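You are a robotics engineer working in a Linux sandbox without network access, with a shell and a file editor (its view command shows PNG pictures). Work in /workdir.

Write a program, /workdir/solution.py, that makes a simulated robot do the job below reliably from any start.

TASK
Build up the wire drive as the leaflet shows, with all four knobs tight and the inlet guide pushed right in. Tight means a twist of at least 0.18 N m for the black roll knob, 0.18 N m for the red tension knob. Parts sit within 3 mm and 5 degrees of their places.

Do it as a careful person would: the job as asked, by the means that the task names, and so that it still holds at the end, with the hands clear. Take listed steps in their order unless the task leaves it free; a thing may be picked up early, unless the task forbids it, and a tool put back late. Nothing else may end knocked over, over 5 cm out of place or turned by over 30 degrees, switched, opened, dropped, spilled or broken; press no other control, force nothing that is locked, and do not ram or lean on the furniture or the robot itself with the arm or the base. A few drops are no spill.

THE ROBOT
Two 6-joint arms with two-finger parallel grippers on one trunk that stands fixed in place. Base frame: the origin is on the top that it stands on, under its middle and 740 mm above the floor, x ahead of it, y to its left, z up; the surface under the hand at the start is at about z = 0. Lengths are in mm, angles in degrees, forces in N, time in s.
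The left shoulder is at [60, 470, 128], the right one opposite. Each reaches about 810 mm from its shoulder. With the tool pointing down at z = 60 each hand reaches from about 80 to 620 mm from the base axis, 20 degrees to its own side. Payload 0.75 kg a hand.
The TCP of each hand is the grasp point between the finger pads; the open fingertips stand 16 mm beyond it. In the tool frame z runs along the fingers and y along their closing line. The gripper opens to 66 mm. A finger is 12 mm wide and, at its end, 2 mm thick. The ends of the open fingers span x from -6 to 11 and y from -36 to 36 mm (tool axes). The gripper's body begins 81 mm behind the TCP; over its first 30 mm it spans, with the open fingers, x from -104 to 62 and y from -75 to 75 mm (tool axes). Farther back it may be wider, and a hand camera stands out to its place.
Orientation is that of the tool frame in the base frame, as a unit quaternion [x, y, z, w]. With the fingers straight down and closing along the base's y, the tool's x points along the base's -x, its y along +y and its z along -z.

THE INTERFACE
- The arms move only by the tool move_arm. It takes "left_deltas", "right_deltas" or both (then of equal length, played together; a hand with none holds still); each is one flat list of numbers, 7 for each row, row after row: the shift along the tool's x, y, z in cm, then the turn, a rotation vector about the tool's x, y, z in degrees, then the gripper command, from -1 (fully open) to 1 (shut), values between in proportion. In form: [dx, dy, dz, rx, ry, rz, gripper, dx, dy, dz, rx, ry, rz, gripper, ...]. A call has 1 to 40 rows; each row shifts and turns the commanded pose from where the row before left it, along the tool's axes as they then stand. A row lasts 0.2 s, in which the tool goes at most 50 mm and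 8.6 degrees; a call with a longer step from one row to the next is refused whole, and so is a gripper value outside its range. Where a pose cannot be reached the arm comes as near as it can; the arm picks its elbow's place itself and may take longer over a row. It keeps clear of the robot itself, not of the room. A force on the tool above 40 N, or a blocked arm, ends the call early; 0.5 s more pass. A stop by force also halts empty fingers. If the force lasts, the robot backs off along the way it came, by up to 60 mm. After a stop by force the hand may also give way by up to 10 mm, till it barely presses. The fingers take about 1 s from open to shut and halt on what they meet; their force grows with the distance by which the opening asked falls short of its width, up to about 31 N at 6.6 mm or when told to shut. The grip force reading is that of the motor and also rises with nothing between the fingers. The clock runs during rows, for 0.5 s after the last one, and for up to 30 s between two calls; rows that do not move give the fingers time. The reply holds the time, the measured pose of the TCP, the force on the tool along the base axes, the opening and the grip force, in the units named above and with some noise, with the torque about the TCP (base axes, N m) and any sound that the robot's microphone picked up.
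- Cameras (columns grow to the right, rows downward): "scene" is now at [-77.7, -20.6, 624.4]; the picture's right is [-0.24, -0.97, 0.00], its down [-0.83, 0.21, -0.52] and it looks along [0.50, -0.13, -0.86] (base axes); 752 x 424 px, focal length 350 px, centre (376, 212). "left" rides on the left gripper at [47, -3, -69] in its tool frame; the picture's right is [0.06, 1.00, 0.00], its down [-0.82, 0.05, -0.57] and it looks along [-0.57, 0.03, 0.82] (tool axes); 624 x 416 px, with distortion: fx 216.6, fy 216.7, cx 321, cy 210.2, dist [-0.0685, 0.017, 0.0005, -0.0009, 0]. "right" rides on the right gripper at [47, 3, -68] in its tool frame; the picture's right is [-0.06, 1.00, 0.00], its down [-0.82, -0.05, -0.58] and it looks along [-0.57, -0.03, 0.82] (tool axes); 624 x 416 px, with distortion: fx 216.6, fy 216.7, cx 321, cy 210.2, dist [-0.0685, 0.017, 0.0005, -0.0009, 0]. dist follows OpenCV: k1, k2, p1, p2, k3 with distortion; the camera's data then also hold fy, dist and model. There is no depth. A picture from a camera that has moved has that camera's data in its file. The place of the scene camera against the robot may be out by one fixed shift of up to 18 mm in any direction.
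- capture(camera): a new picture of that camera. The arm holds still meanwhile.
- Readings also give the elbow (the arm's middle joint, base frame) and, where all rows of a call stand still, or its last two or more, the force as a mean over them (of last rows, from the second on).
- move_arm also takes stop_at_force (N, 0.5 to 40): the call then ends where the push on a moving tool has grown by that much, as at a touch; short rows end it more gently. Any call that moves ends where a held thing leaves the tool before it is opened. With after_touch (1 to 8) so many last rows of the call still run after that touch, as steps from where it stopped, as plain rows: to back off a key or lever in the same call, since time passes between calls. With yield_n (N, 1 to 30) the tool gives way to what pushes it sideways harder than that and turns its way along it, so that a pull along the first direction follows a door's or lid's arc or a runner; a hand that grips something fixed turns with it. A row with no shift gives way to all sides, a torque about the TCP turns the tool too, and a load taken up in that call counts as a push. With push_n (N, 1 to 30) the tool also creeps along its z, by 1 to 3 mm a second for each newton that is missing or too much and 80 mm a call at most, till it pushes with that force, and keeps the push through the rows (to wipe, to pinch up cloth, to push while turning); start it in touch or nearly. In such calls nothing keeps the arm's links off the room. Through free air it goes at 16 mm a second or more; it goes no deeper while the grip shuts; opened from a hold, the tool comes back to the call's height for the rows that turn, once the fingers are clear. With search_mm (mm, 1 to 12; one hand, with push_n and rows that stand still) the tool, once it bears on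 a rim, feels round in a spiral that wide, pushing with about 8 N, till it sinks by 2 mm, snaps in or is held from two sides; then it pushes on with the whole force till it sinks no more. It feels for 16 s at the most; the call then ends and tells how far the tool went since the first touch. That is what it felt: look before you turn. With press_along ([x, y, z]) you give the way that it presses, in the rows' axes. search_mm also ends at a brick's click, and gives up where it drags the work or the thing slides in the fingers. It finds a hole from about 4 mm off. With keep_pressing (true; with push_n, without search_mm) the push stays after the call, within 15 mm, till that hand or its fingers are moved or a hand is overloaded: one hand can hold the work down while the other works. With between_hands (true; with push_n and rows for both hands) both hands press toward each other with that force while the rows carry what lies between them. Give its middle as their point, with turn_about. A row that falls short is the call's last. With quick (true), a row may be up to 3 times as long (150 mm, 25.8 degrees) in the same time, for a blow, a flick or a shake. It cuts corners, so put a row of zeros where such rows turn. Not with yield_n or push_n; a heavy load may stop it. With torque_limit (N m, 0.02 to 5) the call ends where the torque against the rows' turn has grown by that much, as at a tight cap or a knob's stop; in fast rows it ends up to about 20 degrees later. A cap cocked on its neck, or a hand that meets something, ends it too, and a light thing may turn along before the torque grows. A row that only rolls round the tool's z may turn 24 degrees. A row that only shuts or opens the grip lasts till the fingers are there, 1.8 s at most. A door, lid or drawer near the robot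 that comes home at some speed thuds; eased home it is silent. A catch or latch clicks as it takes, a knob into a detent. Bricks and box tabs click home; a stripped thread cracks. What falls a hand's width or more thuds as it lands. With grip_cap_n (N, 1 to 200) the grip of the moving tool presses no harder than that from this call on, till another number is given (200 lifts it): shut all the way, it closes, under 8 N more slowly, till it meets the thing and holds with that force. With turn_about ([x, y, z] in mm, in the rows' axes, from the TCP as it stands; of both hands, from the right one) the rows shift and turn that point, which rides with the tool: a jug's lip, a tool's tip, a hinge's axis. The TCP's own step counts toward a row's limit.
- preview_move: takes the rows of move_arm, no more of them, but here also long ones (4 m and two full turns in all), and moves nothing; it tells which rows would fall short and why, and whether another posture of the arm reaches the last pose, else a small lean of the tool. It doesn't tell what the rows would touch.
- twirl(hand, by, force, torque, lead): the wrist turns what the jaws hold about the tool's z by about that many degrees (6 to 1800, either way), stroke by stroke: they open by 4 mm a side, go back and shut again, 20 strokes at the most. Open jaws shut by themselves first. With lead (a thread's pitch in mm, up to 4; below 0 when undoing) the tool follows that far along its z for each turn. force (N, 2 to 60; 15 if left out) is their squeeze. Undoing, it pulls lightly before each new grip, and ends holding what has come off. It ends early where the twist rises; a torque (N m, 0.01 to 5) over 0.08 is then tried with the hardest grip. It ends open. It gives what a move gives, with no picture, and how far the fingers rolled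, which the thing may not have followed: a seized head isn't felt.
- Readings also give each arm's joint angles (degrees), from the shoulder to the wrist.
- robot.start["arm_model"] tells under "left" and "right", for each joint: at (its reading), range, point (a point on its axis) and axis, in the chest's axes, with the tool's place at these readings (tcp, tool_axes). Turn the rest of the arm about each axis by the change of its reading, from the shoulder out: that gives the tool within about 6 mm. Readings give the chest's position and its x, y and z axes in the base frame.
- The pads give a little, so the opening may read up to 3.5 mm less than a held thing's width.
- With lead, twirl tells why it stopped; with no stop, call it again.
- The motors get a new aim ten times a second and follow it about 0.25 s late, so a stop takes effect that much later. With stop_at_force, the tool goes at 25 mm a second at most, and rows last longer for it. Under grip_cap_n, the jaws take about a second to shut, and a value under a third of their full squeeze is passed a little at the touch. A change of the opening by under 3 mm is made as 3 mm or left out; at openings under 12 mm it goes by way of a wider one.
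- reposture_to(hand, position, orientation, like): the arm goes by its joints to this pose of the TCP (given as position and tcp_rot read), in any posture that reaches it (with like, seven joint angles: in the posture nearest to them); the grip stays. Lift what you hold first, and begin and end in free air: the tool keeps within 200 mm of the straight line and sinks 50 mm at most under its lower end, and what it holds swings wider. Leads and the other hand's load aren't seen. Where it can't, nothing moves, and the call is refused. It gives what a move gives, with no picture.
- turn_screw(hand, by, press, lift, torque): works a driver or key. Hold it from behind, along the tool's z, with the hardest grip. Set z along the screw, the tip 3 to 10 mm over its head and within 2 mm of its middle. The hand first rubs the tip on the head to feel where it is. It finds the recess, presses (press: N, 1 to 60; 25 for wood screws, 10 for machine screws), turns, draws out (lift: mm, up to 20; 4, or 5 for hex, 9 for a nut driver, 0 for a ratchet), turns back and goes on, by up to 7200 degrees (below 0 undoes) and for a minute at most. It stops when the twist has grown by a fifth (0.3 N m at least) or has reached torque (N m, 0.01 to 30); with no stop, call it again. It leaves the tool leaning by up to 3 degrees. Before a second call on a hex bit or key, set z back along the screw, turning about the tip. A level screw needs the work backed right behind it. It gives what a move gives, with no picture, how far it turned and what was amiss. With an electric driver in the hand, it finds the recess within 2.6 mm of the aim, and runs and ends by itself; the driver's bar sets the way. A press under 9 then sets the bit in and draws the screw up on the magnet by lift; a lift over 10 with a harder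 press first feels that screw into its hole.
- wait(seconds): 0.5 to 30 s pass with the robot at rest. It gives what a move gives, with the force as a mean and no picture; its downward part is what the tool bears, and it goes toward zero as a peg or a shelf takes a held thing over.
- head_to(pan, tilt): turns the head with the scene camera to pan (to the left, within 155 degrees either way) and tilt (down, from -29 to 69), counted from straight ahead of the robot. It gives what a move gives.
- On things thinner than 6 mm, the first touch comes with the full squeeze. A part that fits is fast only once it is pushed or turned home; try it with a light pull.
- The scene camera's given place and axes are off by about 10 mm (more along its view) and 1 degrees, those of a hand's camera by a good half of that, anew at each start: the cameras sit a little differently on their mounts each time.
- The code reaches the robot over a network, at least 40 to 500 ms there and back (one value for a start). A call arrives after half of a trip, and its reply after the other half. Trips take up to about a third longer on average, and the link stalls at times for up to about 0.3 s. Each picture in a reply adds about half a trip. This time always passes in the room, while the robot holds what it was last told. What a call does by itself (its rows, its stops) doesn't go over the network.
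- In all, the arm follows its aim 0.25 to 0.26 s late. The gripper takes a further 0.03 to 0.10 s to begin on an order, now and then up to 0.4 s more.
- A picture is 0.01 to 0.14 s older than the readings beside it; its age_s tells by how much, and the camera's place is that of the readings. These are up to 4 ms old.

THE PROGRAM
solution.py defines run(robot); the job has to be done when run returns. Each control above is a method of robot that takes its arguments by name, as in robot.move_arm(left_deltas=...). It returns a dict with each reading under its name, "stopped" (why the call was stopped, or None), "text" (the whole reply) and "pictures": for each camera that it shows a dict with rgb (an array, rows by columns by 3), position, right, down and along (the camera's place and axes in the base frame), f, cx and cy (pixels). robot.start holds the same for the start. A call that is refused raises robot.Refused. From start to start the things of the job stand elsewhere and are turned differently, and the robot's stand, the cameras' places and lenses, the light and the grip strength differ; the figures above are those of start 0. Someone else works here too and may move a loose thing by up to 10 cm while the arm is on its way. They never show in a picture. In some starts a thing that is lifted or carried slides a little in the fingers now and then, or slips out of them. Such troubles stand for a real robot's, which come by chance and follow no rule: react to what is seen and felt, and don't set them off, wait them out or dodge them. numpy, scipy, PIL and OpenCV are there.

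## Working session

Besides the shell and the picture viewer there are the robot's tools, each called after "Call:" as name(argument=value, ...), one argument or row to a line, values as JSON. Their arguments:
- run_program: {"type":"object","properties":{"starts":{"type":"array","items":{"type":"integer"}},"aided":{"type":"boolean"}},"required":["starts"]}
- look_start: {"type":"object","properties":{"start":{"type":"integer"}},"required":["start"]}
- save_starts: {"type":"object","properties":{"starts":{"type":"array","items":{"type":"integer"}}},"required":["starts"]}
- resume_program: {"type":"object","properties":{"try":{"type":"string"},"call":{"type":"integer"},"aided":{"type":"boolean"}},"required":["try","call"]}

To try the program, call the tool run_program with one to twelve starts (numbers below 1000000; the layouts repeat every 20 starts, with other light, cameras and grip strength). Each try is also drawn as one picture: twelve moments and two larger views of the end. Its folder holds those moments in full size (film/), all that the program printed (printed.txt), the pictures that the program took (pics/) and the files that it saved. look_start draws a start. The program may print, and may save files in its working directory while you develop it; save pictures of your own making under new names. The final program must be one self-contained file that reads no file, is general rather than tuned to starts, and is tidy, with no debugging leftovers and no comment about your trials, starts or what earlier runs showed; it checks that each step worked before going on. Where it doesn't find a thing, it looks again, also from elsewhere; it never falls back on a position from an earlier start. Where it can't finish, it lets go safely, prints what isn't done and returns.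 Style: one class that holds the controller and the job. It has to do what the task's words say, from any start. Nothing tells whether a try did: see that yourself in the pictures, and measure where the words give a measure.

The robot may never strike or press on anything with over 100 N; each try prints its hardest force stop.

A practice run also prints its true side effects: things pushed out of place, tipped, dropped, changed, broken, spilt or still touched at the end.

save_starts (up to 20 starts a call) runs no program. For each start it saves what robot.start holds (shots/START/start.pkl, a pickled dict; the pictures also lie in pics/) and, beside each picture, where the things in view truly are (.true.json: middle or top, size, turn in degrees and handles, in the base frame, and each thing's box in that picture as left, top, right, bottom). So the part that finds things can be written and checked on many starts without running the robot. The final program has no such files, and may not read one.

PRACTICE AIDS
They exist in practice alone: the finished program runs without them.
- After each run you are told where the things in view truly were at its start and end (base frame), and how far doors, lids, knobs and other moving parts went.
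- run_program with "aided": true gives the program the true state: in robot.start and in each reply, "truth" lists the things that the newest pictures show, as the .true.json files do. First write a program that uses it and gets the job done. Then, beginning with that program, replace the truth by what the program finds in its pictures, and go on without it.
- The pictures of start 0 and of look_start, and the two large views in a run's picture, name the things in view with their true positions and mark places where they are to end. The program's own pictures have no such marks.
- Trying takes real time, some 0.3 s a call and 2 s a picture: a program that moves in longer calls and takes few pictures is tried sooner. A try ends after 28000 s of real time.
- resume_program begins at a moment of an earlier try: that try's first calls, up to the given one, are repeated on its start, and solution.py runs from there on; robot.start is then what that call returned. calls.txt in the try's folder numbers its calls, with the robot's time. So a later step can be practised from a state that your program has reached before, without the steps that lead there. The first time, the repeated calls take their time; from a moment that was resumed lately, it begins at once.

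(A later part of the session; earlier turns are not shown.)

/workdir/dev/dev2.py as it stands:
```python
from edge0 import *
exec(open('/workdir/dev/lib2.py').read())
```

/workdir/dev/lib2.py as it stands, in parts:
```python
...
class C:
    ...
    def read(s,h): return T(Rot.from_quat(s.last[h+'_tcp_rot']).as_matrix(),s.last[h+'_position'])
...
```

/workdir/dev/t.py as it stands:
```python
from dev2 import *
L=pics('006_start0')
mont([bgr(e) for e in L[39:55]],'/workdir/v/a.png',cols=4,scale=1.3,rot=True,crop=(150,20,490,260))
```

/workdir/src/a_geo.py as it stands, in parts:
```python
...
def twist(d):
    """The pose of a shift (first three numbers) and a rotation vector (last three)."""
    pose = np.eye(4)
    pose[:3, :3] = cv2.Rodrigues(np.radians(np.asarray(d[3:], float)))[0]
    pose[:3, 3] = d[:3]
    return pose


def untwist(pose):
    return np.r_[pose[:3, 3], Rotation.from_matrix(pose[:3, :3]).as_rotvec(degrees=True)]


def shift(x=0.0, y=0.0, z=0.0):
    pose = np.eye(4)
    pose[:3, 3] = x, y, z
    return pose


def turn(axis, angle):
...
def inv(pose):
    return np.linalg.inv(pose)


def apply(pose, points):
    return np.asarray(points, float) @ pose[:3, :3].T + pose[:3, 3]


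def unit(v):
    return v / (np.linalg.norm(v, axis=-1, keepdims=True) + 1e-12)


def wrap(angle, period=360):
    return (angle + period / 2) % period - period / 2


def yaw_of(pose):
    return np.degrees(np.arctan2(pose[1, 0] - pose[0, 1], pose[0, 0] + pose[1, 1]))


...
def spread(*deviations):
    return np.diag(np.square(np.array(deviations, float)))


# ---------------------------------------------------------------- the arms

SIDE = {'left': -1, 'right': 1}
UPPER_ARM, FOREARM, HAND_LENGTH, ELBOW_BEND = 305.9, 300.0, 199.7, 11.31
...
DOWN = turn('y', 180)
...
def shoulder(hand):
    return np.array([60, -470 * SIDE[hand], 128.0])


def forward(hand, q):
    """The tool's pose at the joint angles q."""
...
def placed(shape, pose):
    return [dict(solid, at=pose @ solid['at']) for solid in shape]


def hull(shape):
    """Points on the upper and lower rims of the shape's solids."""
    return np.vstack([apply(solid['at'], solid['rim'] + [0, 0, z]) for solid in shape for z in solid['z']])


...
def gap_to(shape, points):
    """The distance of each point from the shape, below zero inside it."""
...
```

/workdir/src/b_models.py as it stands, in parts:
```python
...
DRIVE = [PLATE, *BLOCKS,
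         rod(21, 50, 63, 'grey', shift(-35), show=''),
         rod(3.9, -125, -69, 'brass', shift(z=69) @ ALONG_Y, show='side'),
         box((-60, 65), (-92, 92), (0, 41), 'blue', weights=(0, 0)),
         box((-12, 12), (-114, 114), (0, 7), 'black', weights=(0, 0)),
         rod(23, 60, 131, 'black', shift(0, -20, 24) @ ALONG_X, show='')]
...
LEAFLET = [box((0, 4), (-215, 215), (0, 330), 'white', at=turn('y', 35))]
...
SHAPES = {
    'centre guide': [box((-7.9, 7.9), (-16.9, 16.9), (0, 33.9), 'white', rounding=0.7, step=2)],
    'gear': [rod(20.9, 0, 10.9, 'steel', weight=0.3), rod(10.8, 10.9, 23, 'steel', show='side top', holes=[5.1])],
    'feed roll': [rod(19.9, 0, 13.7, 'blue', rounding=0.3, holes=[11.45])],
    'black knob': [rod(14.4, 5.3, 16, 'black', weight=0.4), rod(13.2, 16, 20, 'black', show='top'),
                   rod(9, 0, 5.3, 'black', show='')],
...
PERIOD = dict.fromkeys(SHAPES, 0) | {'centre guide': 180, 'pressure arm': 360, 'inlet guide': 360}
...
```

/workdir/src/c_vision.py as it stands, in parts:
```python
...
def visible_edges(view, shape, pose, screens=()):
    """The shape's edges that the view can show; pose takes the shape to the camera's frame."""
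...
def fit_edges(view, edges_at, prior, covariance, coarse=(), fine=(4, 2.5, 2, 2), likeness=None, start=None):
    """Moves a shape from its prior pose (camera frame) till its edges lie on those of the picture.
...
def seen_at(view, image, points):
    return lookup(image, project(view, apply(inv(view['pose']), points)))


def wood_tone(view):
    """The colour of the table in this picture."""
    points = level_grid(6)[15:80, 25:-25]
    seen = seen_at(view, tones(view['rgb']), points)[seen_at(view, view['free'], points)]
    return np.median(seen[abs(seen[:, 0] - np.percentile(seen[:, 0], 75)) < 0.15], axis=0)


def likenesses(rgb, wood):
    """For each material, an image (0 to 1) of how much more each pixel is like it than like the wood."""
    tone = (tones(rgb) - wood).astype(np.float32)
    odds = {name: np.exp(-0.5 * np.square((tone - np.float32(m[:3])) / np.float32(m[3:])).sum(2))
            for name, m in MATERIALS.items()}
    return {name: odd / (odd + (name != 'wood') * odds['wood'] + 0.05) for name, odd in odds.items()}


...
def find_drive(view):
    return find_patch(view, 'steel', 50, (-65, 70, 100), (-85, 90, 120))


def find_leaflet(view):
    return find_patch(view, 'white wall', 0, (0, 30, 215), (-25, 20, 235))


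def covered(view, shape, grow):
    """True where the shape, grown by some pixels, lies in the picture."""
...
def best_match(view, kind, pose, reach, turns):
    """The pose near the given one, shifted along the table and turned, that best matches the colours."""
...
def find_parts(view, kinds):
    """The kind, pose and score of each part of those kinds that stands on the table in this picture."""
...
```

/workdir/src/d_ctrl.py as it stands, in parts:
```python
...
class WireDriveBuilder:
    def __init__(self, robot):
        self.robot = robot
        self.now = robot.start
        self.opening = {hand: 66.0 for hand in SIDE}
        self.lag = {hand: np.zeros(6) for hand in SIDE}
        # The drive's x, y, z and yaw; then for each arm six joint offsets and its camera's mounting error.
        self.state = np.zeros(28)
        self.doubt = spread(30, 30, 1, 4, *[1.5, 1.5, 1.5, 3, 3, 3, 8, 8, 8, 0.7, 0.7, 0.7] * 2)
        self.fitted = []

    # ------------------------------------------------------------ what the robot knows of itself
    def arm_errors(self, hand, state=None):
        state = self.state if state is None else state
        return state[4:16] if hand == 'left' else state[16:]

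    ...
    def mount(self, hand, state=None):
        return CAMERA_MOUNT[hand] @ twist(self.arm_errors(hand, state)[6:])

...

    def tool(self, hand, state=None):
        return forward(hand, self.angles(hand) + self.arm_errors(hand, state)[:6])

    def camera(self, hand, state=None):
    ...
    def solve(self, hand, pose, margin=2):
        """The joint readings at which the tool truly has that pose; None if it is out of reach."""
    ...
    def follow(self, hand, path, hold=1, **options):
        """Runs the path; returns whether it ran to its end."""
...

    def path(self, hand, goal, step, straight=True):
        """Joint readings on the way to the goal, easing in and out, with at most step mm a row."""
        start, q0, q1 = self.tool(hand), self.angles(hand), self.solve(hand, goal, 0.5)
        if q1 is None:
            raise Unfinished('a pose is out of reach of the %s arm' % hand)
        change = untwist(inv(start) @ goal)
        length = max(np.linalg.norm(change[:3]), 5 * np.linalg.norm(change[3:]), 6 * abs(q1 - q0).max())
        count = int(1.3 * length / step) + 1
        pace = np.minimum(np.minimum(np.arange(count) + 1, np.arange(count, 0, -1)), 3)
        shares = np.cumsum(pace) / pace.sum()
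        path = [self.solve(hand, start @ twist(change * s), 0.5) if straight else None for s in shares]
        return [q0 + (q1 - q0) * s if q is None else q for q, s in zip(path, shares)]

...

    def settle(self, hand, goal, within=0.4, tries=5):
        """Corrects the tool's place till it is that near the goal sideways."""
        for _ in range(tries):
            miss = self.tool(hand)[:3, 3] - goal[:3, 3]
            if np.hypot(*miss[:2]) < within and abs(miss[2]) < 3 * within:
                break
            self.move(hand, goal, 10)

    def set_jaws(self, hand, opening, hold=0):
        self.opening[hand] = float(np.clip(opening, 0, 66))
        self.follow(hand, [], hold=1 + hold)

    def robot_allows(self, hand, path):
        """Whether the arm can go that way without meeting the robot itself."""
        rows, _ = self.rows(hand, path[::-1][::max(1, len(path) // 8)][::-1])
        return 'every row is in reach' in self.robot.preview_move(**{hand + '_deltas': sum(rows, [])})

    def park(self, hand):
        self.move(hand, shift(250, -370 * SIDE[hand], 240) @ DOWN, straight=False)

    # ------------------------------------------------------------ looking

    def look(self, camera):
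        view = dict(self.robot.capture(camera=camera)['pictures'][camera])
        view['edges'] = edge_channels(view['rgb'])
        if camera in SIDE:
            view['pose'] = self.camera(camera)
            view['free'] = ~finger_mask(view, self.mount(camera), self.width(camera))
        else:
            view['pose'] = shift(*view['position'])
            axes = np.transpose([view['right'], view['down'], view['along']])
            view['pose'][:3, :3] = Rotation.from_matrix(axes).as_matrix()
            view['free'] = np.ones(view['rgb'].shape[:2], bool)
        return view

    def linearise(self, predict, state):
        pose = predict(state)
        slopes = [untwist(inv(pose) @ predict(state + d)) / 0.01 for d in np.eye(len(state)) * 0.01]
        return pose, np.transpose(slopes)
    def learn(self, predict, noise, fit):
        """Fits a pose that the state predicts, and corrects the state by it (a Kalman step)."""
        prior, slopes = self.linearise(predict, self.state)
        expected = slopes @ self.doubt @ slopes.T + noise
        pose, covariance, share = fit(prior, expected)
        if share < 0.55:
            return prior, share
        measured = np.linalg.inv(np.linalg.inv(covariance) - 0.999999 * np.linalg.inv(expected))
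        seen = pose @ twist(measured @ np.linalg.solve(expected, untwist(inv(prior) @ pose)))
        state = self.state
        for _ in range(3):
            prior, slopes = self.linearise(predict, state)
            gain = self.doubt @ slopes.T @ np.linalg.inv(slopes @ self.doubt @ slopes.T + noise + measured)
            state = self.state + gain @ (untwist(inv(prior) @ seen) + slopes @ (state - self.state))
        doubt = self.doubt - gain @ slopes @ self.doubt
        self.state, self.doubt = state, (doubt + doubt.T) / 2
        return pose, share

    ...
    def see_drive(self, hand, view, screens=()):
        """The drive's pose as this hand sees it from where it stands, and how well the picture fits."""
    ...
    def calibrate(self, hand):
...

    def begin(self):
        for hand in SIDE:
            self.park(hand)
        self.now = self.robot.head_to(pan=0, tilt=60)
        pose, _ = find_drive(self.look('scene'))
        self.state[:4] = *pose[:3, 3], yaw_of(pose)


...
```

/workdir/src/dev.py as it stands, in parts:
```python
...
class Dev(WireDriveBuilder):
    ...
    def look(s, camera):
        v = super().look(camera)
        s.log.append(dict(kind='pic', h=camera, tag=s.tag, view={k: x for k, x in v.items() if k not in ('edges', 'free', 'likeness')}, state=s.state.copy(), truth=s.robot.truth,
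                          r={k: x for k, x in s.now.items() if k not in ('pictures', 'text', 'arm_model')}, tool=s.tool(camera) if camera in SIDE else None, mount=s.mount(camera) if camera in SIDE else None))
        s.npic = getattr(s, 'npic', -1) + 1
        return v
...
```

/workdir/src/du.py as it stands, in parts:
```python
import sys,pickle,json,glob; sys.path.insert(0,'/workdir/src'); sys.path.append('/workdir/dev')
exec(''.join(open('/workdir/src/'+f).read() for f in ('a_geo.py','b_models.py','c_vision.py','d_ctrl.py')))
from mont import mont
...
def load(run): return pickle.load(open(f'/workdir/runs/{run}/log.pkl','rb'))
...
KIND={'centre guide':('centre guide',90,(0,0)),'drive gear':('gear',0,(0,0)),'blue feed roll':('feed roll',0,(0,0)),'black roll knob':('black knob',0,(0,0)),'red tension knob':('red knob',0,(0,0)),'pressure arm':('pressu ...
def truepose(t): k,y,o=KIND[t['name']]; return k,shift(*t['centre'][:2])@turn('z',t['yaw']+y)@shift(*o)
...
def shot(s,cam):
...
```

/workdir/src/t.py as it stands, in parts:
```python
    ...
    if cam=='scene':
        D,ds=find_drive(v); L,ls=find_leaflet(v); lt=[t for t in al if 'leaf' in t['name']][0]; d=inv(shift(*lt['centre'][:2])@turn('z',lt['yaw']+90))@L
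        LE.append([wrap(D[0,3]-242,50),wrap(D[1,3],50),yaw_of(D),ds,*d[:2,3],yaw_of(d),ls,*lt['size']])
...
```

```bash
cd /workdir/src; python - <<'E'
s=open('t.py').read()
s=s.replace("lt=[t for t in al if 'leaf' in t['name']][0];","lt=[t for c in ('scene','left','right') for k in (s%20,s%20+20,s%20+40) for t in json.load(open(f'/workdir/shots/{k}/pics/000_{c}.true.json'))['things'] if 'leaf' in t['name']][0];")
open('t.py','w').write(s)
E
time python t.py 2>&1 | cut -c1-600 | head -70
```

```text
0.41779351234436035
[[ -4.     0.     0.     0.73 -98.    -5.17  -1.     0.6  420.   193.   265.  ]
 [ -4.     0.     0.     0.74 -96.3   -3.07  -1.     0.7  420.   193.   265.  ]
 [ -4.     0.     0.     0.77 -95.    -0.74   0.     0.78 420.   193.   265.  ]
 [ -4.     0.     0.     0.78 -93.05   2.07   1.     0.82 420.   193.   265.  ]
 [ -2.     0.     2.     0.8  -92.05   5.38   1.     0.83 420.   193.   265.  ]]
(False, 'black knob') 122 found 97 [0.5  0.69 0.75] med [1. 0. 0.] p90 [1.5 2.  0. ]
(False, 'centre guide') 40 found 25 [0.6 0.7 0.8] med [-0.13  0.28 -2.  ] p90 [1.07 2.97 5.  ]
(False, 'feed roll') 85 found 71 [0.55 0.69 0.75] med [0.5 0.5 0. ] p90 [1.5 2.5 0. ]
(False, 'gear') 98 found 75 [0.5  0.66 0.79] med [0.5 0.5 0. ] p90 [2.  3.3 0. ]
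(False, 'inlet guide') 43 found 40 [0.56 0.71 0.79] med [ 0.17 -0.13  1.  ] p90 [1.53 2.05 3.  ]
(False, 'pressure arm') 95 found 58 [0.52 0.61 0.68] med [-0.09 -0.18  0.5 ] p90 [3.15 2.75 5.7 ]
(False, 'red knob') 73 found 59 [0.59 0.7  0.77] med [ 0.5 -0.5  0. ] p90 [1. 1. 0.]
(True, 'black knob') 80 found 77 [0.51 0.59 0.62] med [ 1.  -0.5  0. ] p90 [2.  1.5 0. ]
(True, 'centre guide') 40 found 40 [0.81 0.84 0.86] med [0.1  0.09 0.  ] p90 [1.07 1.43 4.  ]
(True, 'feed roll') 80 found 77 [0.56 0.64 0.67] med [0.5 0.  0. ] p90 [1. 1. 0.]
(True, 'gear') 80 found 78 [0.68 0.75 0.77] med [1.  0.5 0. ] p90 [1.65 1.5  0.  ]
(True, 'inlet guide') 40 found 40 [0.68 0.71 0.75] med [ 0.09 -0.6  -0.5 ] p90 [1.   1.28 4.6 ]
(True, 'pressure arm') 80 found 78 [0.58 0.77 0.81] med [ 0.29 -0.09 -0.  ] p90 [1.38 1.88 4.  ]
(True, 'red knob') 80 found 80 [0.57 0.65 0.69] med [ 0.5 -0.5  0. ] p90 [1.5 1.  0. ]
Counter({('gear', 'pressure arm'): 129, ('black knob', ''): 66, ('gear', 'centre guide'): 50, ('centre guide', 'pressure arm'): 43, ('black knob', 'pressure arm'): 19, ('gear', ''): 16, ('centre guide', ''): 5, ('centre guide', 'drive gear'): 3, ('black knob', 'drive gear'): 2, ('pressure arm', ''): 2, ('pressure arm', 'pressure arm'): 1, ('pressure arm', 'drive gear'): 1, ('gear', 'black roll knob'): 1})
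(1, 'scene', 'gear', 0.54, array([ 646., -302.]), '', 0.0)
(3, 'left', 'centre guide', 0.47, array([ 407., -148.]), 'pressure arm', 0.0)
(3, 'left', 'gear', 0.59, array([ 410., -156.]), 'pressure arm', 0.0)
(4, 'scene', 'gear', 0.54, array([691., 308.]), '', 0.64)
(6, 'left', 'gear', 0.66, array([ 431., -434.]), 'pressure arm', 0.53)
(7, 'scene', 'gear', 0.52, array([656., 226.]), '', 0.76)
(8, 'scene', 'gear', 0.53, array([ 439., -128.]), 'pressure arm', 0.47)
(8, 'scene', 'black knob', 0.51, array([ 514., -145.]), '', 0.47)
(8, 'left', 'centre guide', 0.51, array([662., 140.]), '', 0.0)
(8, 'left', 'centre guide', 0.51, array([680., 138.]), '', 0.0)
(8, 'left', 'gear', 0.59, array([ 399., -272.]), 'pressure arm', 0.0)
(9, 'scene', 'gear', 0.58, array([ 566., -226.]), 'pressure arm', 0.52)
(9, 'scene', 'black knob', 0.51, array([ 524., -108.]), '', 0.52)
(9, 'right', 'centre guide', 0.56, array([ 212., -123.]), 'pressure arm', 0.55)
(9, 'right', 'gear', 0.46, array([218., 290.]), 'centre guide', 0.0)
(12, 'scene', 'gear', 0.64, array([701., 255.]), '', 0.73)
(14, 'left', 'centre guide', 0.53, array([677., 156.]), '', 0.79)
(15, 'scene', 'gear', 0.61, array([726., 209.]), '', 0.59)
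(15, 'left', 'gear', 0.46, array([ 404., -351.]), 'pressure arm', 0.0)
(19, 'right', 'gear', 0.52, array([ 426., -477.]), 'pressure arm', 0.0)
(21, 'scene', 'gear', 0.51, array([ 652., -274.]), '', 0.0)
(21, 'scene', 'gear', 0.57, array([658., 272.]), '', 0.74)
(23, 'left', 'gear', 0.58, array([ 410., -154.]), 'pressure arm', 0.5)
(25, 'right', 'centre guide', 0.45, array([ 220., -286.]), 'pressure arm', 0.0)
(25, 'right', 'gear', 0.52, array([ 215., -297.]), 'pressure arm', 0.0)
(26, 'left', 'centre guide', 0.48, array([ 430., -420.]), 'pressure arm', 0.0)
(26, 'left', 'gear', 0.6, array([ 432., -431.]), 'pressure arm', 0.0)
(26, 'right', 'centre guide', 0.49, array([ 420., -455.]), 'pressure arm', 0.0)
(26, 'right', 'gear', 0.54, array([ 428., -466.]), 'pressure arm', 0.0)
(27, 'scene', 'gear', 0.66, array([684., 263.]), '', 0.76)
(27, 'right', 'gear', 0.64, array([516., -50.]), 'pressure arm', 0.52)
(28, 'scene', 'gear', 0.56, array([ 441., -128.]), 'pressure arm', 0.48)
(28, 'left', 'black knob', 0.52, array([462., 226.]), '', 0.73)
(29, 'right', 'gear', 0.46, array([218., 292.]), 'centre guide', 0.0)
(30, 'scene', 'pressure arm', 0.52, array([ 736., -220.]), '', 0.71)
(31, 'left', 'black knob', 0.5, array([ 462., -322.]), 'pressure arm', 0.0)
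(34, 'left', 'black knob', 0.51, array([442., 298.]), '', 0.0)
(35, 'scene', 'gear', 0.61, array([678., 267.]), '', 0.71)
(35, 'left', 'gear', 0.48, array([ 414., -355.]), 'pressure arm', 0.0)
(37, 'scene', 'gear', 0.63, array([720., 240.]), '', 0.65)
(38, 'scene', 'black knob', 0.51, array([ 536., -332.]), '', 0.7)
(39, 'scene', 'gear', 0.53, array([642., 200.]), '', 0.72)
real	1m51.644s
user	1m51.037s
sys	0m0.776s
```

```bash
cd /workdir/src; python - <<'E'
s=open('b_models.py').read()
s+='''# Sections of a finger: z, from x, to x, thickness.
FINGER_SECTIONS = [(-70, -25, 25, 27), (-45, -28, 28, 27), (-25, -16.5, 18, 20), (-12, -12, 14, 14.4),
                   (0, -7.4, 11.7, 9.1), (8, -4.6, 10, 5.6), (16.5, -1.5, 8.4, 2)]
FINGERTIPS = shift(3.4, 0, 16.5)


def hand_points(opening):
    """Points on the hand's surface in the tool frame, and the room that each should be given."""
    sections = np.array(FINGER_SECTIONS)
    points = []
    for z in (16.5, 12, 8, 4, 0, -6, -12, -18, -25, -35, -45, -58, -70):
        x0, x1, thick = (np.interp(z, sections[:, 0], column) for column in sections.T[1:])
        points += [(x, side * (opening / 2 + y), z) for x in np.linspace(x0, x1, 3)
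                   for y in (0.1 * (16.5 - z), thick) for side in (1, -1)]
    points += [(x, y, -81) for x in (-35, 0, 35) for y in range(-75, 76, 25)]
    points += [(x, y, z) for x in (-104, -70) for y in (-30, 0, 30) for z in (-81, -125)]
    points += [(x, y, z) for x, z in ((42, -56), (70, -56), (85, -85)) for y in (-20, 0, 20)]
    points = np.array(points, float)
    return points, np.interp(points[:, 2], (-80, 16.5), (8, 0))


def grip_at(x, y, z, heading, pitch, tips=FINGERTIPS):
    """A part's pose in the tool frame, held with the fingertips at that point of it."""
    lifted = shift(x, y, z + 5 * abs(np.sin(np.radians(pitch))))
    return inv(lifted @ turn('z', heading) @ turn('y', pitch) @ DOWN @ inv(tips))


# The ways to hold each part: its pose in the tool frame, its width there, and a cost.
PITCHES = (0, -12, -24, -36, 15)
ON_AXIS = shift(z=16.5)
GRIPS = {
    'centre guide': [(grip_at(0, 0, 17, 90, p), 15.8, abs(p) / 15) for p in PITCHES]
    + [(grip_at(0, 0, 17, 0, p), 33.8, 0.5 + abs(p) / 15) for p in PITCHES],
    'gear': [(grip_at(0, 0, 12.5, 0, p), 21.6, abs(p) / 15) for p in PITCHES],
    'feed roll': [(grip_at(0, 0, 2.5, 0, p), 39.8, abs(p) / 15) for p in PITCHES],
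    'black knob': [(grip_at(0, 0, 9, 0, 0, ON_AXIS), 28.8, 0)]
    + [(grip_at(0, 0, 6, 0, p), 28.8, 1 + abs(p) / 15) for p in PITCHES],
    'red knob': [(grip_at(0, 0, 10, 0, 0, ON_AXIS), 26, 0)]
    + [(grip_at(0, 0, 10, 0, p), 26, 1 + abs(p) / 15) for p in PITCHES],
    'pressure arm': [(grip_at(0, y, 5, heading, p), 23.8, abs(p) / 15)
                     for y in (25, -25) for heading in (90, 270) for p in PITCHES],
    'inlet guide': [(grip_at(0, 12, 2.5, heading, p), 18.3, abs(p) / 15) for heading in (90, 270) for p in PITCHES],
}

# The leaflet's steps: the part, its place on the drive, and the way from there to where it just comes free.
STEPS = [('centre guide', shift(z=50), (0, 0, 10.5)),
         *[('gear', shift(-20.5, y, 52), (0, 0, 32)) for y in (40, -40)],
         *[('feed roll', shift(-20.5, y, 63), (0, 0, 21)) for y in (40, -40)],
         *[('black knob', shift(-20.5, y, 76.7), (0, 0, 7.3)) for y in (40, -40)],
         *[('pressure arm', shift(44, y, 50), (0, 0, 31)) for y in (40, -40)],
         *[('red knob', shift(44, y, 72), (0, 0, 9)) for y in (63, -63)],
         ('inlet guide', shift(0, 98, 61), (0, 29, 0))]
'''
open('b_models.py','w').write(s)
s=open('a_geo.py').read()
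s=s.replace("""

# ---------------------------------------------------------------- the arms""","""

def spread_at(covariance, pose):
    \"\"\"The same doubt, told in a frame that has that pose in the first.\"\"\"
    slopes = np.transpose([untwist(inv(pose) @ twist(d) @ pose) / 0.01 for d in np.eye(6) * 0.01])
    return slopes @ covariance @ slopes.T


def levelled(pose):
    return shift(*pose[:3, 3]) @ turn('z', yaw_of(pose))


def apart(a, b):
    return np.linalg.norm(a[:3, 3] - b[:3, 3])


# ---------------------------------------------------------------- the arms""")
open('a_geo.py','w').write(s)

s=open('d_ctrl.py').read()
a=s.index("    def path(self"); b=s.index("    def settle(")
s=s[:a]+'''    def path(self, hand, goal, step, start=None):
        """Joint readings on a straight way to the goal, easing in and out, with at most step mm a row."""
        q0, q1 = self.angles(hand) if start is None else start, self.solve(hand, goal, 0.5)
        if q1 is None:
            raise RuntimeError('a pose is out of reach of the %s arm' % hand)
        origin = self.pose_at(hand, q0)
        count = int(1.3 * max(apart(origin, goal), 6 * abs(q1 - q0).max(),
                              5 * np.linalg.norm(untwist(inv(origin) @ goal)[3:])) / step) + 1
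        pace = np.minimum(np.minimum(np.arange(count) + 1, np.arange(count, 0, -1)), 3)
        path = []
        for share in np.cumsum(pace) / pace.sum():
            blend = q0 + (q1 - q0) * share
            pose = self.pose_at(hand, blend)
            pose[:3, 3] = origin[:3, 3] + (goal - origin)[:3, 3] * share
            if apart(origin, goal) < 130:
                pose[:3, :3] = self.lean_between(origin, goal, pose, share)
            q = self.solve(hand, pose, 0.5)
            path.append(blend if q is None or abs(q - blend).max() > 40 else q)
        return path

    @staticmethod
    def lean_between(origin, goal, pose, share):
        """The pose's axes, leant so that its z lies that share of the way between the origin's and the goal's."""
        wanted = unit(origin[:3, 2] + (goal - origin)[:3, 2] * share)
        return cv2.Rodrigues(np.cross(pose[:3, 2], wanted))[0] @ pose[:3, :3]

    def move(self, hand, goal, step=25, **options):
        return self.follow(hand, self.path(hand, goal, step), **options)

'''+s[b:]
s=s.replace('''    def tool(self, hand, state=None):
        return forward(hand, self.angles(hand) + self.arm_errors(hand, state)[:6])
''','''    def pose_at(self, hand, q, state=None):
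        return forward(hand, q + self.arm_errors(hand, state)[:6])

    def tool(self, hand, state=None):
        return self.pose_at(hand, self.angles(hand), state)
''')
s=s.replace(", straight=False)",")")
s=s.replace("""        self.fitted = []
""","""        self.wood = {}
        self.leaflet, self.fitted, self.loose = [], [], []
        self.held = dict.fromkeys(SIDE)
""")
s=s.replace("""            view['free'] = np.ones(view['rgb'].shape[:2], bool)
        return view
""","""            view['free'] = np.ones(view['rgb'].shape[:2], bool)
        if camera not in self.wood:
            self.wood[camera] = wood_tone(view)
        view['like'] = likenesses(view['rgb'], self.wood[camera])
        return view
""")
a=s.index("    def park("); b=s.index("    # ------------------------------------------------------------ looking")
s=s[:a]+'''    def obstacles(self, without=None):
        shapes = [placed(SHAPES[part['kind']], part['pose']) for part in self.loose if part is not without]
        return sum(shapes, placed(DRIVE + self.fitted, self.drive()) + self.leaflet)

    def room(self, tools, opening, obstacles, load=None):
        """For each pose of the tool, the least distance of the hand and its load from the obstacles."""
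        points, margins = hand_points(opening)
        if load is not None:
            corners = hull(placed(SHAPES[load['kind']], load['grip']))
            points, margins = np.vstack([points, corners]), np.r_[margins, np.zeros(len(corners))]
        points = np.array([apply(tool, points) for tool in tools])
        low, high = points.min((0, 1)) - 30, points.max((0, 1)) + 30
        near = [solid for solid in obstacles
                if (hull([solid]).max(0) > low).all() and (hull([solid]).min(0) < high).all()]
        gaps = gap_to(near, points.reshape(-1, 3)).reshape(len(tools), -1)
        return (np.minimum(gaps, points[..., 2] + 30 * (margins < 5)) - margins).min(1)

    def raised(self, hand, pose, height):
        """The pose lifted to that height, and drawn toward the shoulder as far as the arm's reach needs."""
        back = unit((shoulder(hand) - pose[:3, 3]) * [1, 1, 0])
        for pull in range(0, 200, 4):
            lifted = shift(*back[:2] * pull, max(0, height - pose[2, 3])) @ pose
            if self.solve(hand, lifted, 3) is not None:
                return lifted
        return pose

    def route(self, hand, goal):
        """The lowest way to the goal that keeps clear of the things and of the robot; None if there is none."""
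        start, obstacles, routes = self.tool(hand), self.obstacles(), []
        detours = [[]] + [[shift(x, -y * SIDE[hand], 0)] for x, y in ((300, 230), (330, 100), (330, 380))]
        for detour in detours:
            for height in (0, 95, 135, 175, 215):
                if height == 0 and (detour or apart(start, goal) > 90):
                    continue
                stops = [start, *[place @ self.facing(hand, place) for place in detour], goal]
                stops = [self.raised(hand, stop, height) for stop in stops] * (height > 0) + [goal]
                path = [self.angles(hand)]
                for stop in stops:
                    if apart(self.pose_at(hand, path[-1]), stop) > 3 or stop is goal or stop is stops[-2]:
                        path += self.path(hand, stop, 28, path[-1])
                tools = [self.pose_at(hand, q) for q in path]
                room = self.room(tools, self.width(hand), obstacles, self.held[hand])
                needed = [min(14, room[0] + 0.2 * apart(tool, start), room[-1] + 0.2 * apart(tool, goal))
                          for tool in tools]
                routes.append((min(room - needed), path[1:]))
                if routes[-1][0] > -2 and self.robot_allows(hand, path[1:]):
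                    return path[1:]
        for lack, path in sorted(routes, key=lambda route: -route[0]):
            if -7 < lack <= -2 and self.robot_allows(hand, path):
                return path
        return None

    @staticmethod
    def facing(hand, place):
        """The axes of a tool that points down at that place with its wrist at rest."""
        return turn('z', np.degrees(np.arctan2(*(place[:3, 3] - shoulder(hand))[1::-1]))) @ DOWN

    def travel(self, hand, goal):
        path = self.route(hand, goal)
        return path is not None and self.follow(hand, path, hold=2)

    def rest_pose(self, hand):
        return shift(250, -370 * SIDE[hand], 240) @ DOWN

    def park(self, hand):
        if apart(self.tool(hand), self.rest_pose(hand)) > 30 and not self.travel(hand, self.rest_pose(hand)):
            self.move(hand, self.raised(hand, self.tool(hand), 240))
            self.move(hand, self.rest_pose(hand))

'''+s[b:]
s=s.replace("path[::-1][::max(1, len(path) // 8)][::-1]","path[::-1][::len(path) // 24 + 1][::-1]")
s=s[:s.index("    def begin(self):")]
s=s.replace("if share < 0.55:","if share < 0.6:")
open('d_ctrl.py','w').write(s)
E
cat > e_job.py <<'E'
    def begin(self):
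        for hand in SIDE:
            self.move(hand, self.rest_pose(hand))
        self.now = self.robot.head_to(pan=0, tilt=60)
        view = self.look('scene')
        pose, _ = find_drive(view)
        self.state[:4] = *pose[:3, 3], yaw_of(pose)
        self.leaflet = placed(LEAFLET, find_leaflet(view)[0])
        self.notice(view)

    # ------------------------------------------------------------ the loose parts

    def notice(self, view, kinds=SHAPES):
        """Brings the list of loose parts up to date with this picture."""
        view['clear'] = view['free'] & ~covered(view, placed(DRIVE + self.fitted, self.drive()) + self.leaflet, 3)
        eye, found = view['pose'][:3, 3], []
        for kind, pose, score in find_parts(view, kinds):
            middle = hull(placed(SHAPES[kind], pose)).mean(0)
            if middle[0] < 570 and gap_to(placed(DRIVE, self.drive()), middle[None])[0] > 5:
                found.append(dict(kind=kind, pose=pose, score=score, middle=middle,
                                  range=np.linalg.norm(middle - eye)))
        for part in self.loose:
            shown = seen_at(view, view['clear'], hull(placed(SHAPES[part['kind']], part['pose']))).mean()
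            if shown < 0.9 or np.linalg.norm(part['middle'] - eye) > 1.8 * eye[2] or part['kind'] not in kinds:
                found.append(part)
        self.loose = []
        for part in sorted(found, key=lambda p: -p['score'] - 0.2 * (p['kind'] == 'pressure arm')):
            shape = placed(SHAPES[part['kind']], part['pose'])
            if all(gap_to(shape, other['middle'][None])[0] > 4 and
                   gap_to(placed(SHAPES[other['kind']], other['pose']), part['middle'][None])[0] > 4
                   for other in self.loose):
                self.loose.append(part)

    def see_shape(self, view, kind, pose, doubt, screens=(), reach=5):
        """Fits a part's edges in the picture; returns its pose and the share of them that was found."""
        def edges_at(fit):
            return visible_edges(view, SHAPES[kind], fit, hidden)
        hidden = placed(screens, inv(pose))
        fit, _, share = fit_edges(view, edges_at, inv(view['pose']) @ pose, doubt, (), (reach, 3, 2, 2))
        return view['pose'] @ fit, share

    def see_loose(self, hand, part):
        """Looks at a part from nearby; returns it as now seen, or None if it is not there."""
        view = self.look(hand)
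        self.notice(view)
        kind = part['kind']
        near = [other for other in self.loose if other['kind'] == kind and other is not part
                and apart(other['pose'], part['pose']) < 25]
        part = near[0] if near else part
        self.loose = [other for other in self.loose if other is not part]
        pose, score = best_match(view, kind, part['pose'], 6, (0, -10, 10) if PERIOD[kind] else (0,))
        pose, share = self.see_shape(view, kind, pose, spread(2, 2, 1, 0.5, 0.5, 6 if PERIOD[kind] else 0.01),
                                     self.obstacles())
        print('   loose', kind, 'score %.2f share %.2f' % (score, share), pose[:3, 3], round(yaw_of(pose)))
        if score < 0.4 or share < 0.4:
            return None
        part.update(pose=levelled(pose), score=max(score, part['score']))
        self.loose.append(part)
        return part

    def see_held(self, hand, view):
        """Finds how the held part sits in the fingers; returns the share of its edges that was found."""
        part, tool = self.held[hand], view['pose'] @ inv(self.mount(hand))
        doubt = spread_at(spread(2, 0.5, 1.5, 1, 3, 1.5), part['grip'])
        pose, share = self.see_shape(view, part['kind'], tool @ part['grip'], doubt)
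        print('   held', part['kind'], 'share %.2f' % share, untwist(inv(tool) @ pose @ inv(part['grip'])), 'w', self.width(hand))
        part['grip'] = inv(tool) @ pose
        return share

    # ------------------------------------------------------------ choosing how to hold a part

    def strain(self, hand, tool):
        """A cost for a pose of the tool that grows near the ends of the arm's range."""
        q = self.solve(hand, tool, 3)
        if q is None:
            return np.inf
        return max(0, 55 - q[2]) / 15 + max(0, abs(q[5]) - 120) / 30 + max(0, q[2] - 150) / 10

    def stances(self, hand, kind, grip, width, pose, way, obstacles):
        """The poses, with their costs, from which the hand can hold a part there and leave by that way."""
        angles = range(0, 360, PERIOD[kind] or 15)
        tools = [pose @ turn('z', angle) @ inv(grip) for angle in angles]
        costs = np.array([self.strain(hand, tool) + self.strain(hand, shift(*way) @ tool) for tool in tools]) / 2
        tools, costs = [tool for tool, cost in zip(tools, costs) if cost < np.inf], costs[costs < np.inf]
        if not tools:
            return []
        room = np.minimum(*[self.room([shift(*np.multiply(way, share)) @ tool for tool in tools],
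                                      width + 9, obstacles) for share in (0, 0.5)])
        costs = costs + np.clip(6 - room, 0, None) / 2
        return sorted([(c, tool) for c, r, tool in zip(costs, room, tools) if r > -0.5], key=lambda s: s[0])

    def allowed(self, hand, stances, way):
        """The first of the stances that the arm can take without meeting the robot itself."""
        for cost, tool in stances[:8]:
            stops = [self.raised(hand, tool, 150), shift(*way) @ tool, tool]
            if self.robot_allows(hand, [self.solve(hand, stop, 0) for stop in stops]):
                return cost, tool
        return np.inf, None

    def plans(self, part, place, way, grips):
        """The ways, best first, in which one hand can take the part and bring it to that place."""
        kind, plans = part['kind'], []
        obstacles = self.obstacles(part)
        for hand in SIDE:
            for grip, width, cost in grips:
                takes = self.stances(hand, kind, grip, width, part['pose'], LIFT, obstacles)
                puts = takes and self.stances(hand, kind, grip, width, place, way, obstacles)
                if puts:
                    plans.append(dict(cost=cost + takes[0][0] + 1.5 * puts[0][0], hand=hand, grip=grip,
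                                      width=width, takes=takes, puts=puts))
        return sorted(plans, key=lambda plan: plan['cost'])

    def plan(self, part, place, way, grips):
        for plan in self.plans(part, place, way, grips)[:6]:
            plan['take'] = self.allowed(plan['hand'], plan['takes'], LIFT)[1]
            plan['put'] = self.allowed(plan['hand'], plan['puts'], way)[1]
            if plan['take'] is not None and plan['put'] is not None:
                return plan
        return None

    # ------------------------------------------------------------ taking and placing

    def take(self, part, plan):
        """Picks the part up; returns whether it is in the hand."""
        hand, width = plan['hand'], plan['width']
        self.park(OTHER[hand])
        self.set_jaws(hand, min(66, width + 24))
        stance = inv(part['pose']) @ plan['take']
        if not self.travel(hand, shift(*LIFT) @ plan['take']):
            return False
        before, part = part['pose'], self.see_loose(hand, part)
        if part is None or apart(before, part['pose']) > 25:
            return False
        tool = part['pose'] @ turn('z', yaw_of(inv(part['pose']) @ before) * (PERIOD[part['kind']] == 0)) @ stance
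        self.set_jaws(hand, width + 12)
        self.settle(hand, shift(0, 0, 20) @ tool, 1.0, 2)
        self.move(hand, shift(0, 0, 2) @ tool, 8)
        self.settle(hand, tool, 0.7, 3)
        actual = self.tool(hand)
        print('   at grasp', untwist(inv(tool) @ actual))
        self.set_jaws(hand, 0, hold=2)
        self.loose = [other for other in self.loose if other is not part]
        grip = inv(actual) @ tool @ plan['grip']
        self.held[hand] = dict(kind=part['kind'], grip=shift(y=(plan['grip'] - grip)[1, 3]) @ grip, width=width)
        self.move(hand, shift(*LIFT) @ tool, 8, hold=2)
        return self.see_held(hand, self.look(hand)) > 0.4

    def aim(self, hand, seat):
        """Looks at the held part and the drive; returns the tool's pose that would seat the part."""
        view, part = self.look(hand), self.held[hand]
        self.see_held(hand, view)
        load = placed(SHAPES[part['kind']], self.tool(hand) @ part['grip'])
        drive, _ = self.see_drive(hand, view, load)
        now = self.tool(hand) @ part['grip']
        goal = drive @ seat
        angle = yaw_of(inv(goal) @ now)
        period = PERIOD[part['kind']]
        return goal @ turn('z', angle - (wrap(angle, period) if period else 0)) @ inv(part['grip'])

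    def press(self, hand, direction, force, rows=2, **options):
        """Pushes in that direction (base axes) with that force."""
        tool = self.tool(hand)
        ahead = self.solve(hand, shift(*np.multiply(direction, 3)) @ tool, 0)
        along = unit((inv(forward(hand, self.angles(hand))) @ forward(hand, ahead))[:3, 3])
        return self.follow(hand, [], hold=rows, push_n=force, press_along=along.tolist(), **options)


LIFT = (0, 0, 28)
OTHER = {'left': 'right', 'right': 'left'}
E
cat > mk.sh <<'E'
#!/bin/bash
cd /workdir/src
cat a_geo.py b_models.py c_vision.py d_ctrl.py e_job.py > core.py
( cat core.py dev.py $1 ) > ../solution.py
python -m py_compile ../solution.py
E
sed -i "s/'c_vision.py','d_ctrl.py')/'c_vision.py','d_ctrl.py','e_job.py')/" du.py
sed -i "s/('edges', 'free', 'likeness')/('edges', 'free', 'like', 'clear')/" dev.py
cat > t.py <<'E'
from du import *
import time
class R: start={}
for s in range(20):
    b=WireDriveBuilder(R); v,_=shot(s,'scene'); v['like']=likenesses(v['rgb'],wood_tone(v)); D=find_drive(v)[0]; b.state[:4]=D[0,3]+4,D[1,3],0,0; b.leaflet=placed(LEAFLET,find_leaflet(v)[0])
    th={}
    for c in ('scene','left','right'):
        for k in (s,s+20,s+40):
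            for t in json.load(open(f'/workdir/shots/{k}/pics/000_{c}.true.json'))['things']:
                if t['name'] in KIND: th[(t['name'],round(t['centre'][0]/8),round(t['centre'][1]/8))]=t
    b.loose=[dict(kind=truepose(t)[0],pose=truepose(t)[1]) for t in th.values()]; out=[]; t0=time.time()
    for kind,seat,way in STEPS:
        best=None
        for p in b.loose:
            if p['kind']!=kind: continue
            pl=b.plans(p,b.drive()@seat,np.add(way,6*unit(np.array(way))),GRIPS[kind][:1] if 'knob' in kind else GRIPS[kind]); c=pl[0]['cost'] if pl else 99
            if best is None or c<best[0]: best=(c,p,pl[0]['hand'][0] if pl else '-')
        if best is None: out.append(' ??? '); continue
        out.append('%s%4.1f'%(best[2],best[0])); b.loose=[p for p in b.loose if p is not best[1]]; b.fitted+=placed(SHAPES[kind],seat)
    print(s,b.state[:2].round(),len(th),' '.join(out),'%.0fs'%(time.time()-t0))
E
python t.py
```

```text
0 [ 292. -100.] 12 r 0.5 l 0.8 l 5.1 r 1.2 r 2.0 r 0.0 r 0.0 r 2.3 r 3.0 r 0.0 r 0.0 l 1.6 1s
1 [342.   0.] 12 l 1.0 l 0.0 l 1.0 l 1.2 r 1.2 -99.0 r 0.0 r 3.1 r 4.4 -99.0 r 0.0 l 1.4 1s
2 [ 342. -100.] 12 r 0.5 l 1.5 r 4.2 r 1.2 r 4.6 r 0.0 r 0.0 r 2.5 -99.0 r 0.4 r 1.5 l 1.6 1s
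3 [292. -50.] 12 r 1.9 l 0.0 l 1.6 l 1.2 l 2.6 r 0.0 r 1.5 r 2.3 r 1.7 r 1.3 r 0.0 l 1.8 1s
4 [ 344. -100.] 13 r 0.5 r 0.0 r 3.6 l 2.4 l 5.8 r 0.0 r 0.0 r 2.5 r 6.5 r 0.5 r 1.8 l 1.6 1s
5 [342.   0.] 12 l 1.0 l 0.0 r 0.0 l 1.2 l 1.8 -99.0 r 0.0 r 3.1 r 2.4 -99.0 r 0.0 l 1.6 1s
6 [242. -50.] 13 r 0.5 l 0.0 r 0.8 r 1.2 l 2.0 r 0.0 r 0.7 r 2.3 r 1.7 r 0.1 r 0.0 l 1.7 1s
7 [ 342. -100.] 13 r 2.9 l 1.5 l 6.6 r 1.2 r 1.9 r 0.0 r 0.0 r 2.3 r 3.2 r 0.9 r 0.7 l 1.6 1s
8 [342.   0.] 12 r 1.0 l 0.0 l 1.0 l 1.2 l 1.8 -99.0 r 0.0 r 3.7 r 3.7 -99.0 r 0.0 l 1.4 1s
9 [344.  50.] 12 l 0.5 l 0.0 l 0.3 l 1.2 l 1.2 -99.0 r 0.8 l 2.4 r 5.5 -99.0 r 1.7 l 1.1 1s
10 [292.  50.] 12 l 0.5 l 0.0 l 0.0 l 1.2 l 1.9 l 0.0 r 0.0 r 5.7 r 4.1 -99.0 r 0.1 l 1.6 1s
11 [342.   0.] 12 l 2.2 l 0.0 r 0.0 l 1.2 l 1.8 -99.0 r 0.0 r 3.1 r 2.4 -99.0 r 0.0 l 1.4 1s
12 [342.   0.] 12 r 1.0 l 0.0 l 1.0 l 1.2 r 1.2 -99.0 r 0.0 r 3.1 r 3.7 l 0.0 r 0.0 l 1.4 1s
13 [292. -50.] 12 l 2.3 r 0.0 l 1.6 l 1.2 l 2.6 r 0.0 r 0.0 r 2.3 r 2.6 r 1.3 r 2.9 l 1.6 1s
14 [342.   0.] 12 l 1.0 l 0.0 l 1.0 l 1.2 l 2.1 -99.0 r 0.0 r 3.1 r 2.4 -99.0 r 0.0 l 1.4 1s
15 [342.   0.] 12 r 1.0 l 0.0 l 1.0 l 1.2 r 1.2 -99.0 r 0.0 r 3.1 r 2.9 -99.0 r 0.0 l 1.8 1s
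16 [342.   0.] 12 l 1.0 l 0.0 l 1.0 l 1.2 r 1.2 -99.0 r 0.0 l 2.4 r 2.4 -99.0 r 0.0 l 1.4 1s
17 [ 342. -100.] 12 r 0.9 r 0.0 r 2.6 r 1.2 l 5.7 r 0.0 r 0.0 r 2.3 r 4.6 r 0.4 r 0.0 l 1.6 1s
18 [ 342. -100.] 12 r 2.0 r 0.0 r 1.6 r 2.0 r 3.7 r 0.0 r 0.0 r 2.4 r 3.1 r 0.4 r 0.0 l 1.6 1s
19 [ 292. -100.] 13 r 1.5 r 0.4 r 2.4 r 1.2 r 3.9 r 0.0 r 0.0 r 2.3 r 1.7 r 0.0 r 0.0 l 1.6 1s
```

```bash
cd /workdir/src; cat > e4.py <<'E'
def experiment(b):
    b.begin(); print([(p['kind'], p['pose'][:2, 3], round(p['score'], 2)) for p in b.loose])
    for h in SIDE:
        b.tag = 'cal'; b.calibrate(h); b.park(h)
    for kind, seat, way in STEPS:
        print('== STEP', kind, seat[:3, 3], 't=%.0f' % b.now['time_s']); b.tag = kind
        out = unit(np.array(way, float)); hover = np.add(way, 7 * out); plan = None
        for attempt in range(3):
            c = [(b.plan(p, b.drive() @ seat, hover, GRIPS[kind][:1] if 'knob' in kind else GRIPS[kind]), p) for p in b.loose if p['kind'] == kind]
            c = sorted([x for x in c if x[0]], key=lambda x: x[0]['cost'] - 10 * x[1]['score'])
            if not c: print('no plan'); plan = None; break
            plan, part = c[0]; h = plan['hand']; print('  plan', h, round(plan['cost'], 1), 'grip', untwist(inv(plan['grip'])))
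            if b.take(part, plan) or b.held[h]: break
            plan = None
        if plan is None: continue
        rel = lambda: untwist(inv(b.loc) @ b.tool(h) @ b.held[h]['grip'])
        if not b.travel(h, shift(*hover) @ plan['put']): print('no route'); break
        for i in range(3):
            goal = b.aim(h, seat); b.loc = goal @ b.held[h]['grip']; print('   hover', rel())
            if i < 2: b.settle(h, shift(*(np.add(way, (4 - 2 * i) * out))) @ goal, 0.5, 4)
        b.settle(h, shift(*(np.add(way, 2 * out))) @ goal, 0.4, 5); print('   before', rel(), b.now[h + '_wrist_force'])
        if 'knob' in kind:
            b.press(h, -out, 5, search_mm=3); print('   pressed', rel(), b.now[h + '_wrist_force']); b.see_held(h, b.look(h))
            for i in range(4):
                b.now = b.robot.twirl(hand=h, by=1080, force=20, torque=0.25, lead=1.25); b.opening[h] = b.width(h); print('   twirled', rel(), b.now['text'][-400:] if i == 0 else '', b.width(h)); b.look(h)
                if 'twist' in b.now['text'] and i: break
        else:
            b.press(h, -out, 8 if kind != 'inlet guide' else 15, search_mm=3); print('   pressed', rel(), b.now[h + '_wrist_force']); b.see_held(h, b.look(h))
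            b.set_jaws(h, plan['width'] + 9, hold=2); print('   opened', rel(), b.now[h + '_wrist_force'])
        b.held[h] = None
        b.move(h, shift(0, 0, 30) @ b.tool(h), 8, hold=2); v = b.look(h); b.fitted += placed(SHAPES[kind], seat)
        D, _ = b.see_drive(h, v); P, sh = b.see_shape(v, kind, D @ seat, spread(1, 1, 3, 1, 1, 1)); print('   seated', untwist(inv(D @ seat) @ P), '%.2f' % sh)
    for h in SIDE: b.park(h)
    b.look('scene')
E
./mk.sh e4.py
```

```text
(no output)
```

Call:
run_program(
  starts=[6],
  aided=true,
)

```text
start 6: the program ran to its end; ended at 1357 s after 665 calls; force stops 0; side effects: none; picture: runs/012_start6/film.png
truly, at the start (base frame, mm): centre guide middle [85.0, 68.0, 17.0], turned 70.0 degrees; inlet guide middle [98.0, 214.0, 8.0], turned 60.0 degrees; drive gear middle [231.0, 155.0, 12.0], turned -24.0 degrees; blue feed roll middle [364.0, -186.0, 7.0], turned 9.0 degrees; pressure arm middle [212.0, -401.0, 14.0], turned -112.0 degrees; drive gear middle [21.0, 114.0, 12.0], turned -134.0 degrees; blue feed roll middle [334.0, 59.0, 7.0], turned 36.0 degrees; pressure arm middle [438.0, -444.0, 14.0], turned 76.0 degrees; black roll knob middle [246.0, -210.0, 10.0], turned 171.0 degrees; red tension knob middle [75.0, -139.0, 14.0], turned -48.0 degrees; black roll knob middle [277.0, -270.0, 10.0], turned -167.0 degrees; red tension knob middle [152.0, -198.0, 14.0], turned -81.0 degrees; wire drive leaflet middle [536.0, -43.0, 133.0], turned -91.0 degrees
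truly, at the end (base frame, mm): centre guide middle [85.0, 68.0, 17.0], turned 70.0 degrees; inlet guide middle [252.0, 130.0, 8.0], turned -2.0 degrees; drive gear middle [219.0, -10.0, 64.0], turned 8.0 degrees; blue feed roll middle [220.0, -88.0, 57.0], turned 85.0 degrees; pressure arm middle [269.0, -89.0, 64.0], turned -90.0 degrees; drive gear middle [21.0, 114.0, 12.0], turned -134.0 degrees; blue feed roll middle [334.0, 59.0, 7.0], turned 36.0 degrees; pressure arm middle [438.0, -444.0, 14.0], turned 76.0 degrees; black roll knob middle [220.0, -90.0, 85.0], turned 78.0 degrees; red tension knob middle [75.0, -139.0, 14.0], turned -48.0 degrees; black roll knob middle [220.0, -10.0, 85.0], turned 176.0 degrees; red tension knob middle [284.0, 13.0, 87.0], turned 31.0 degrees
```

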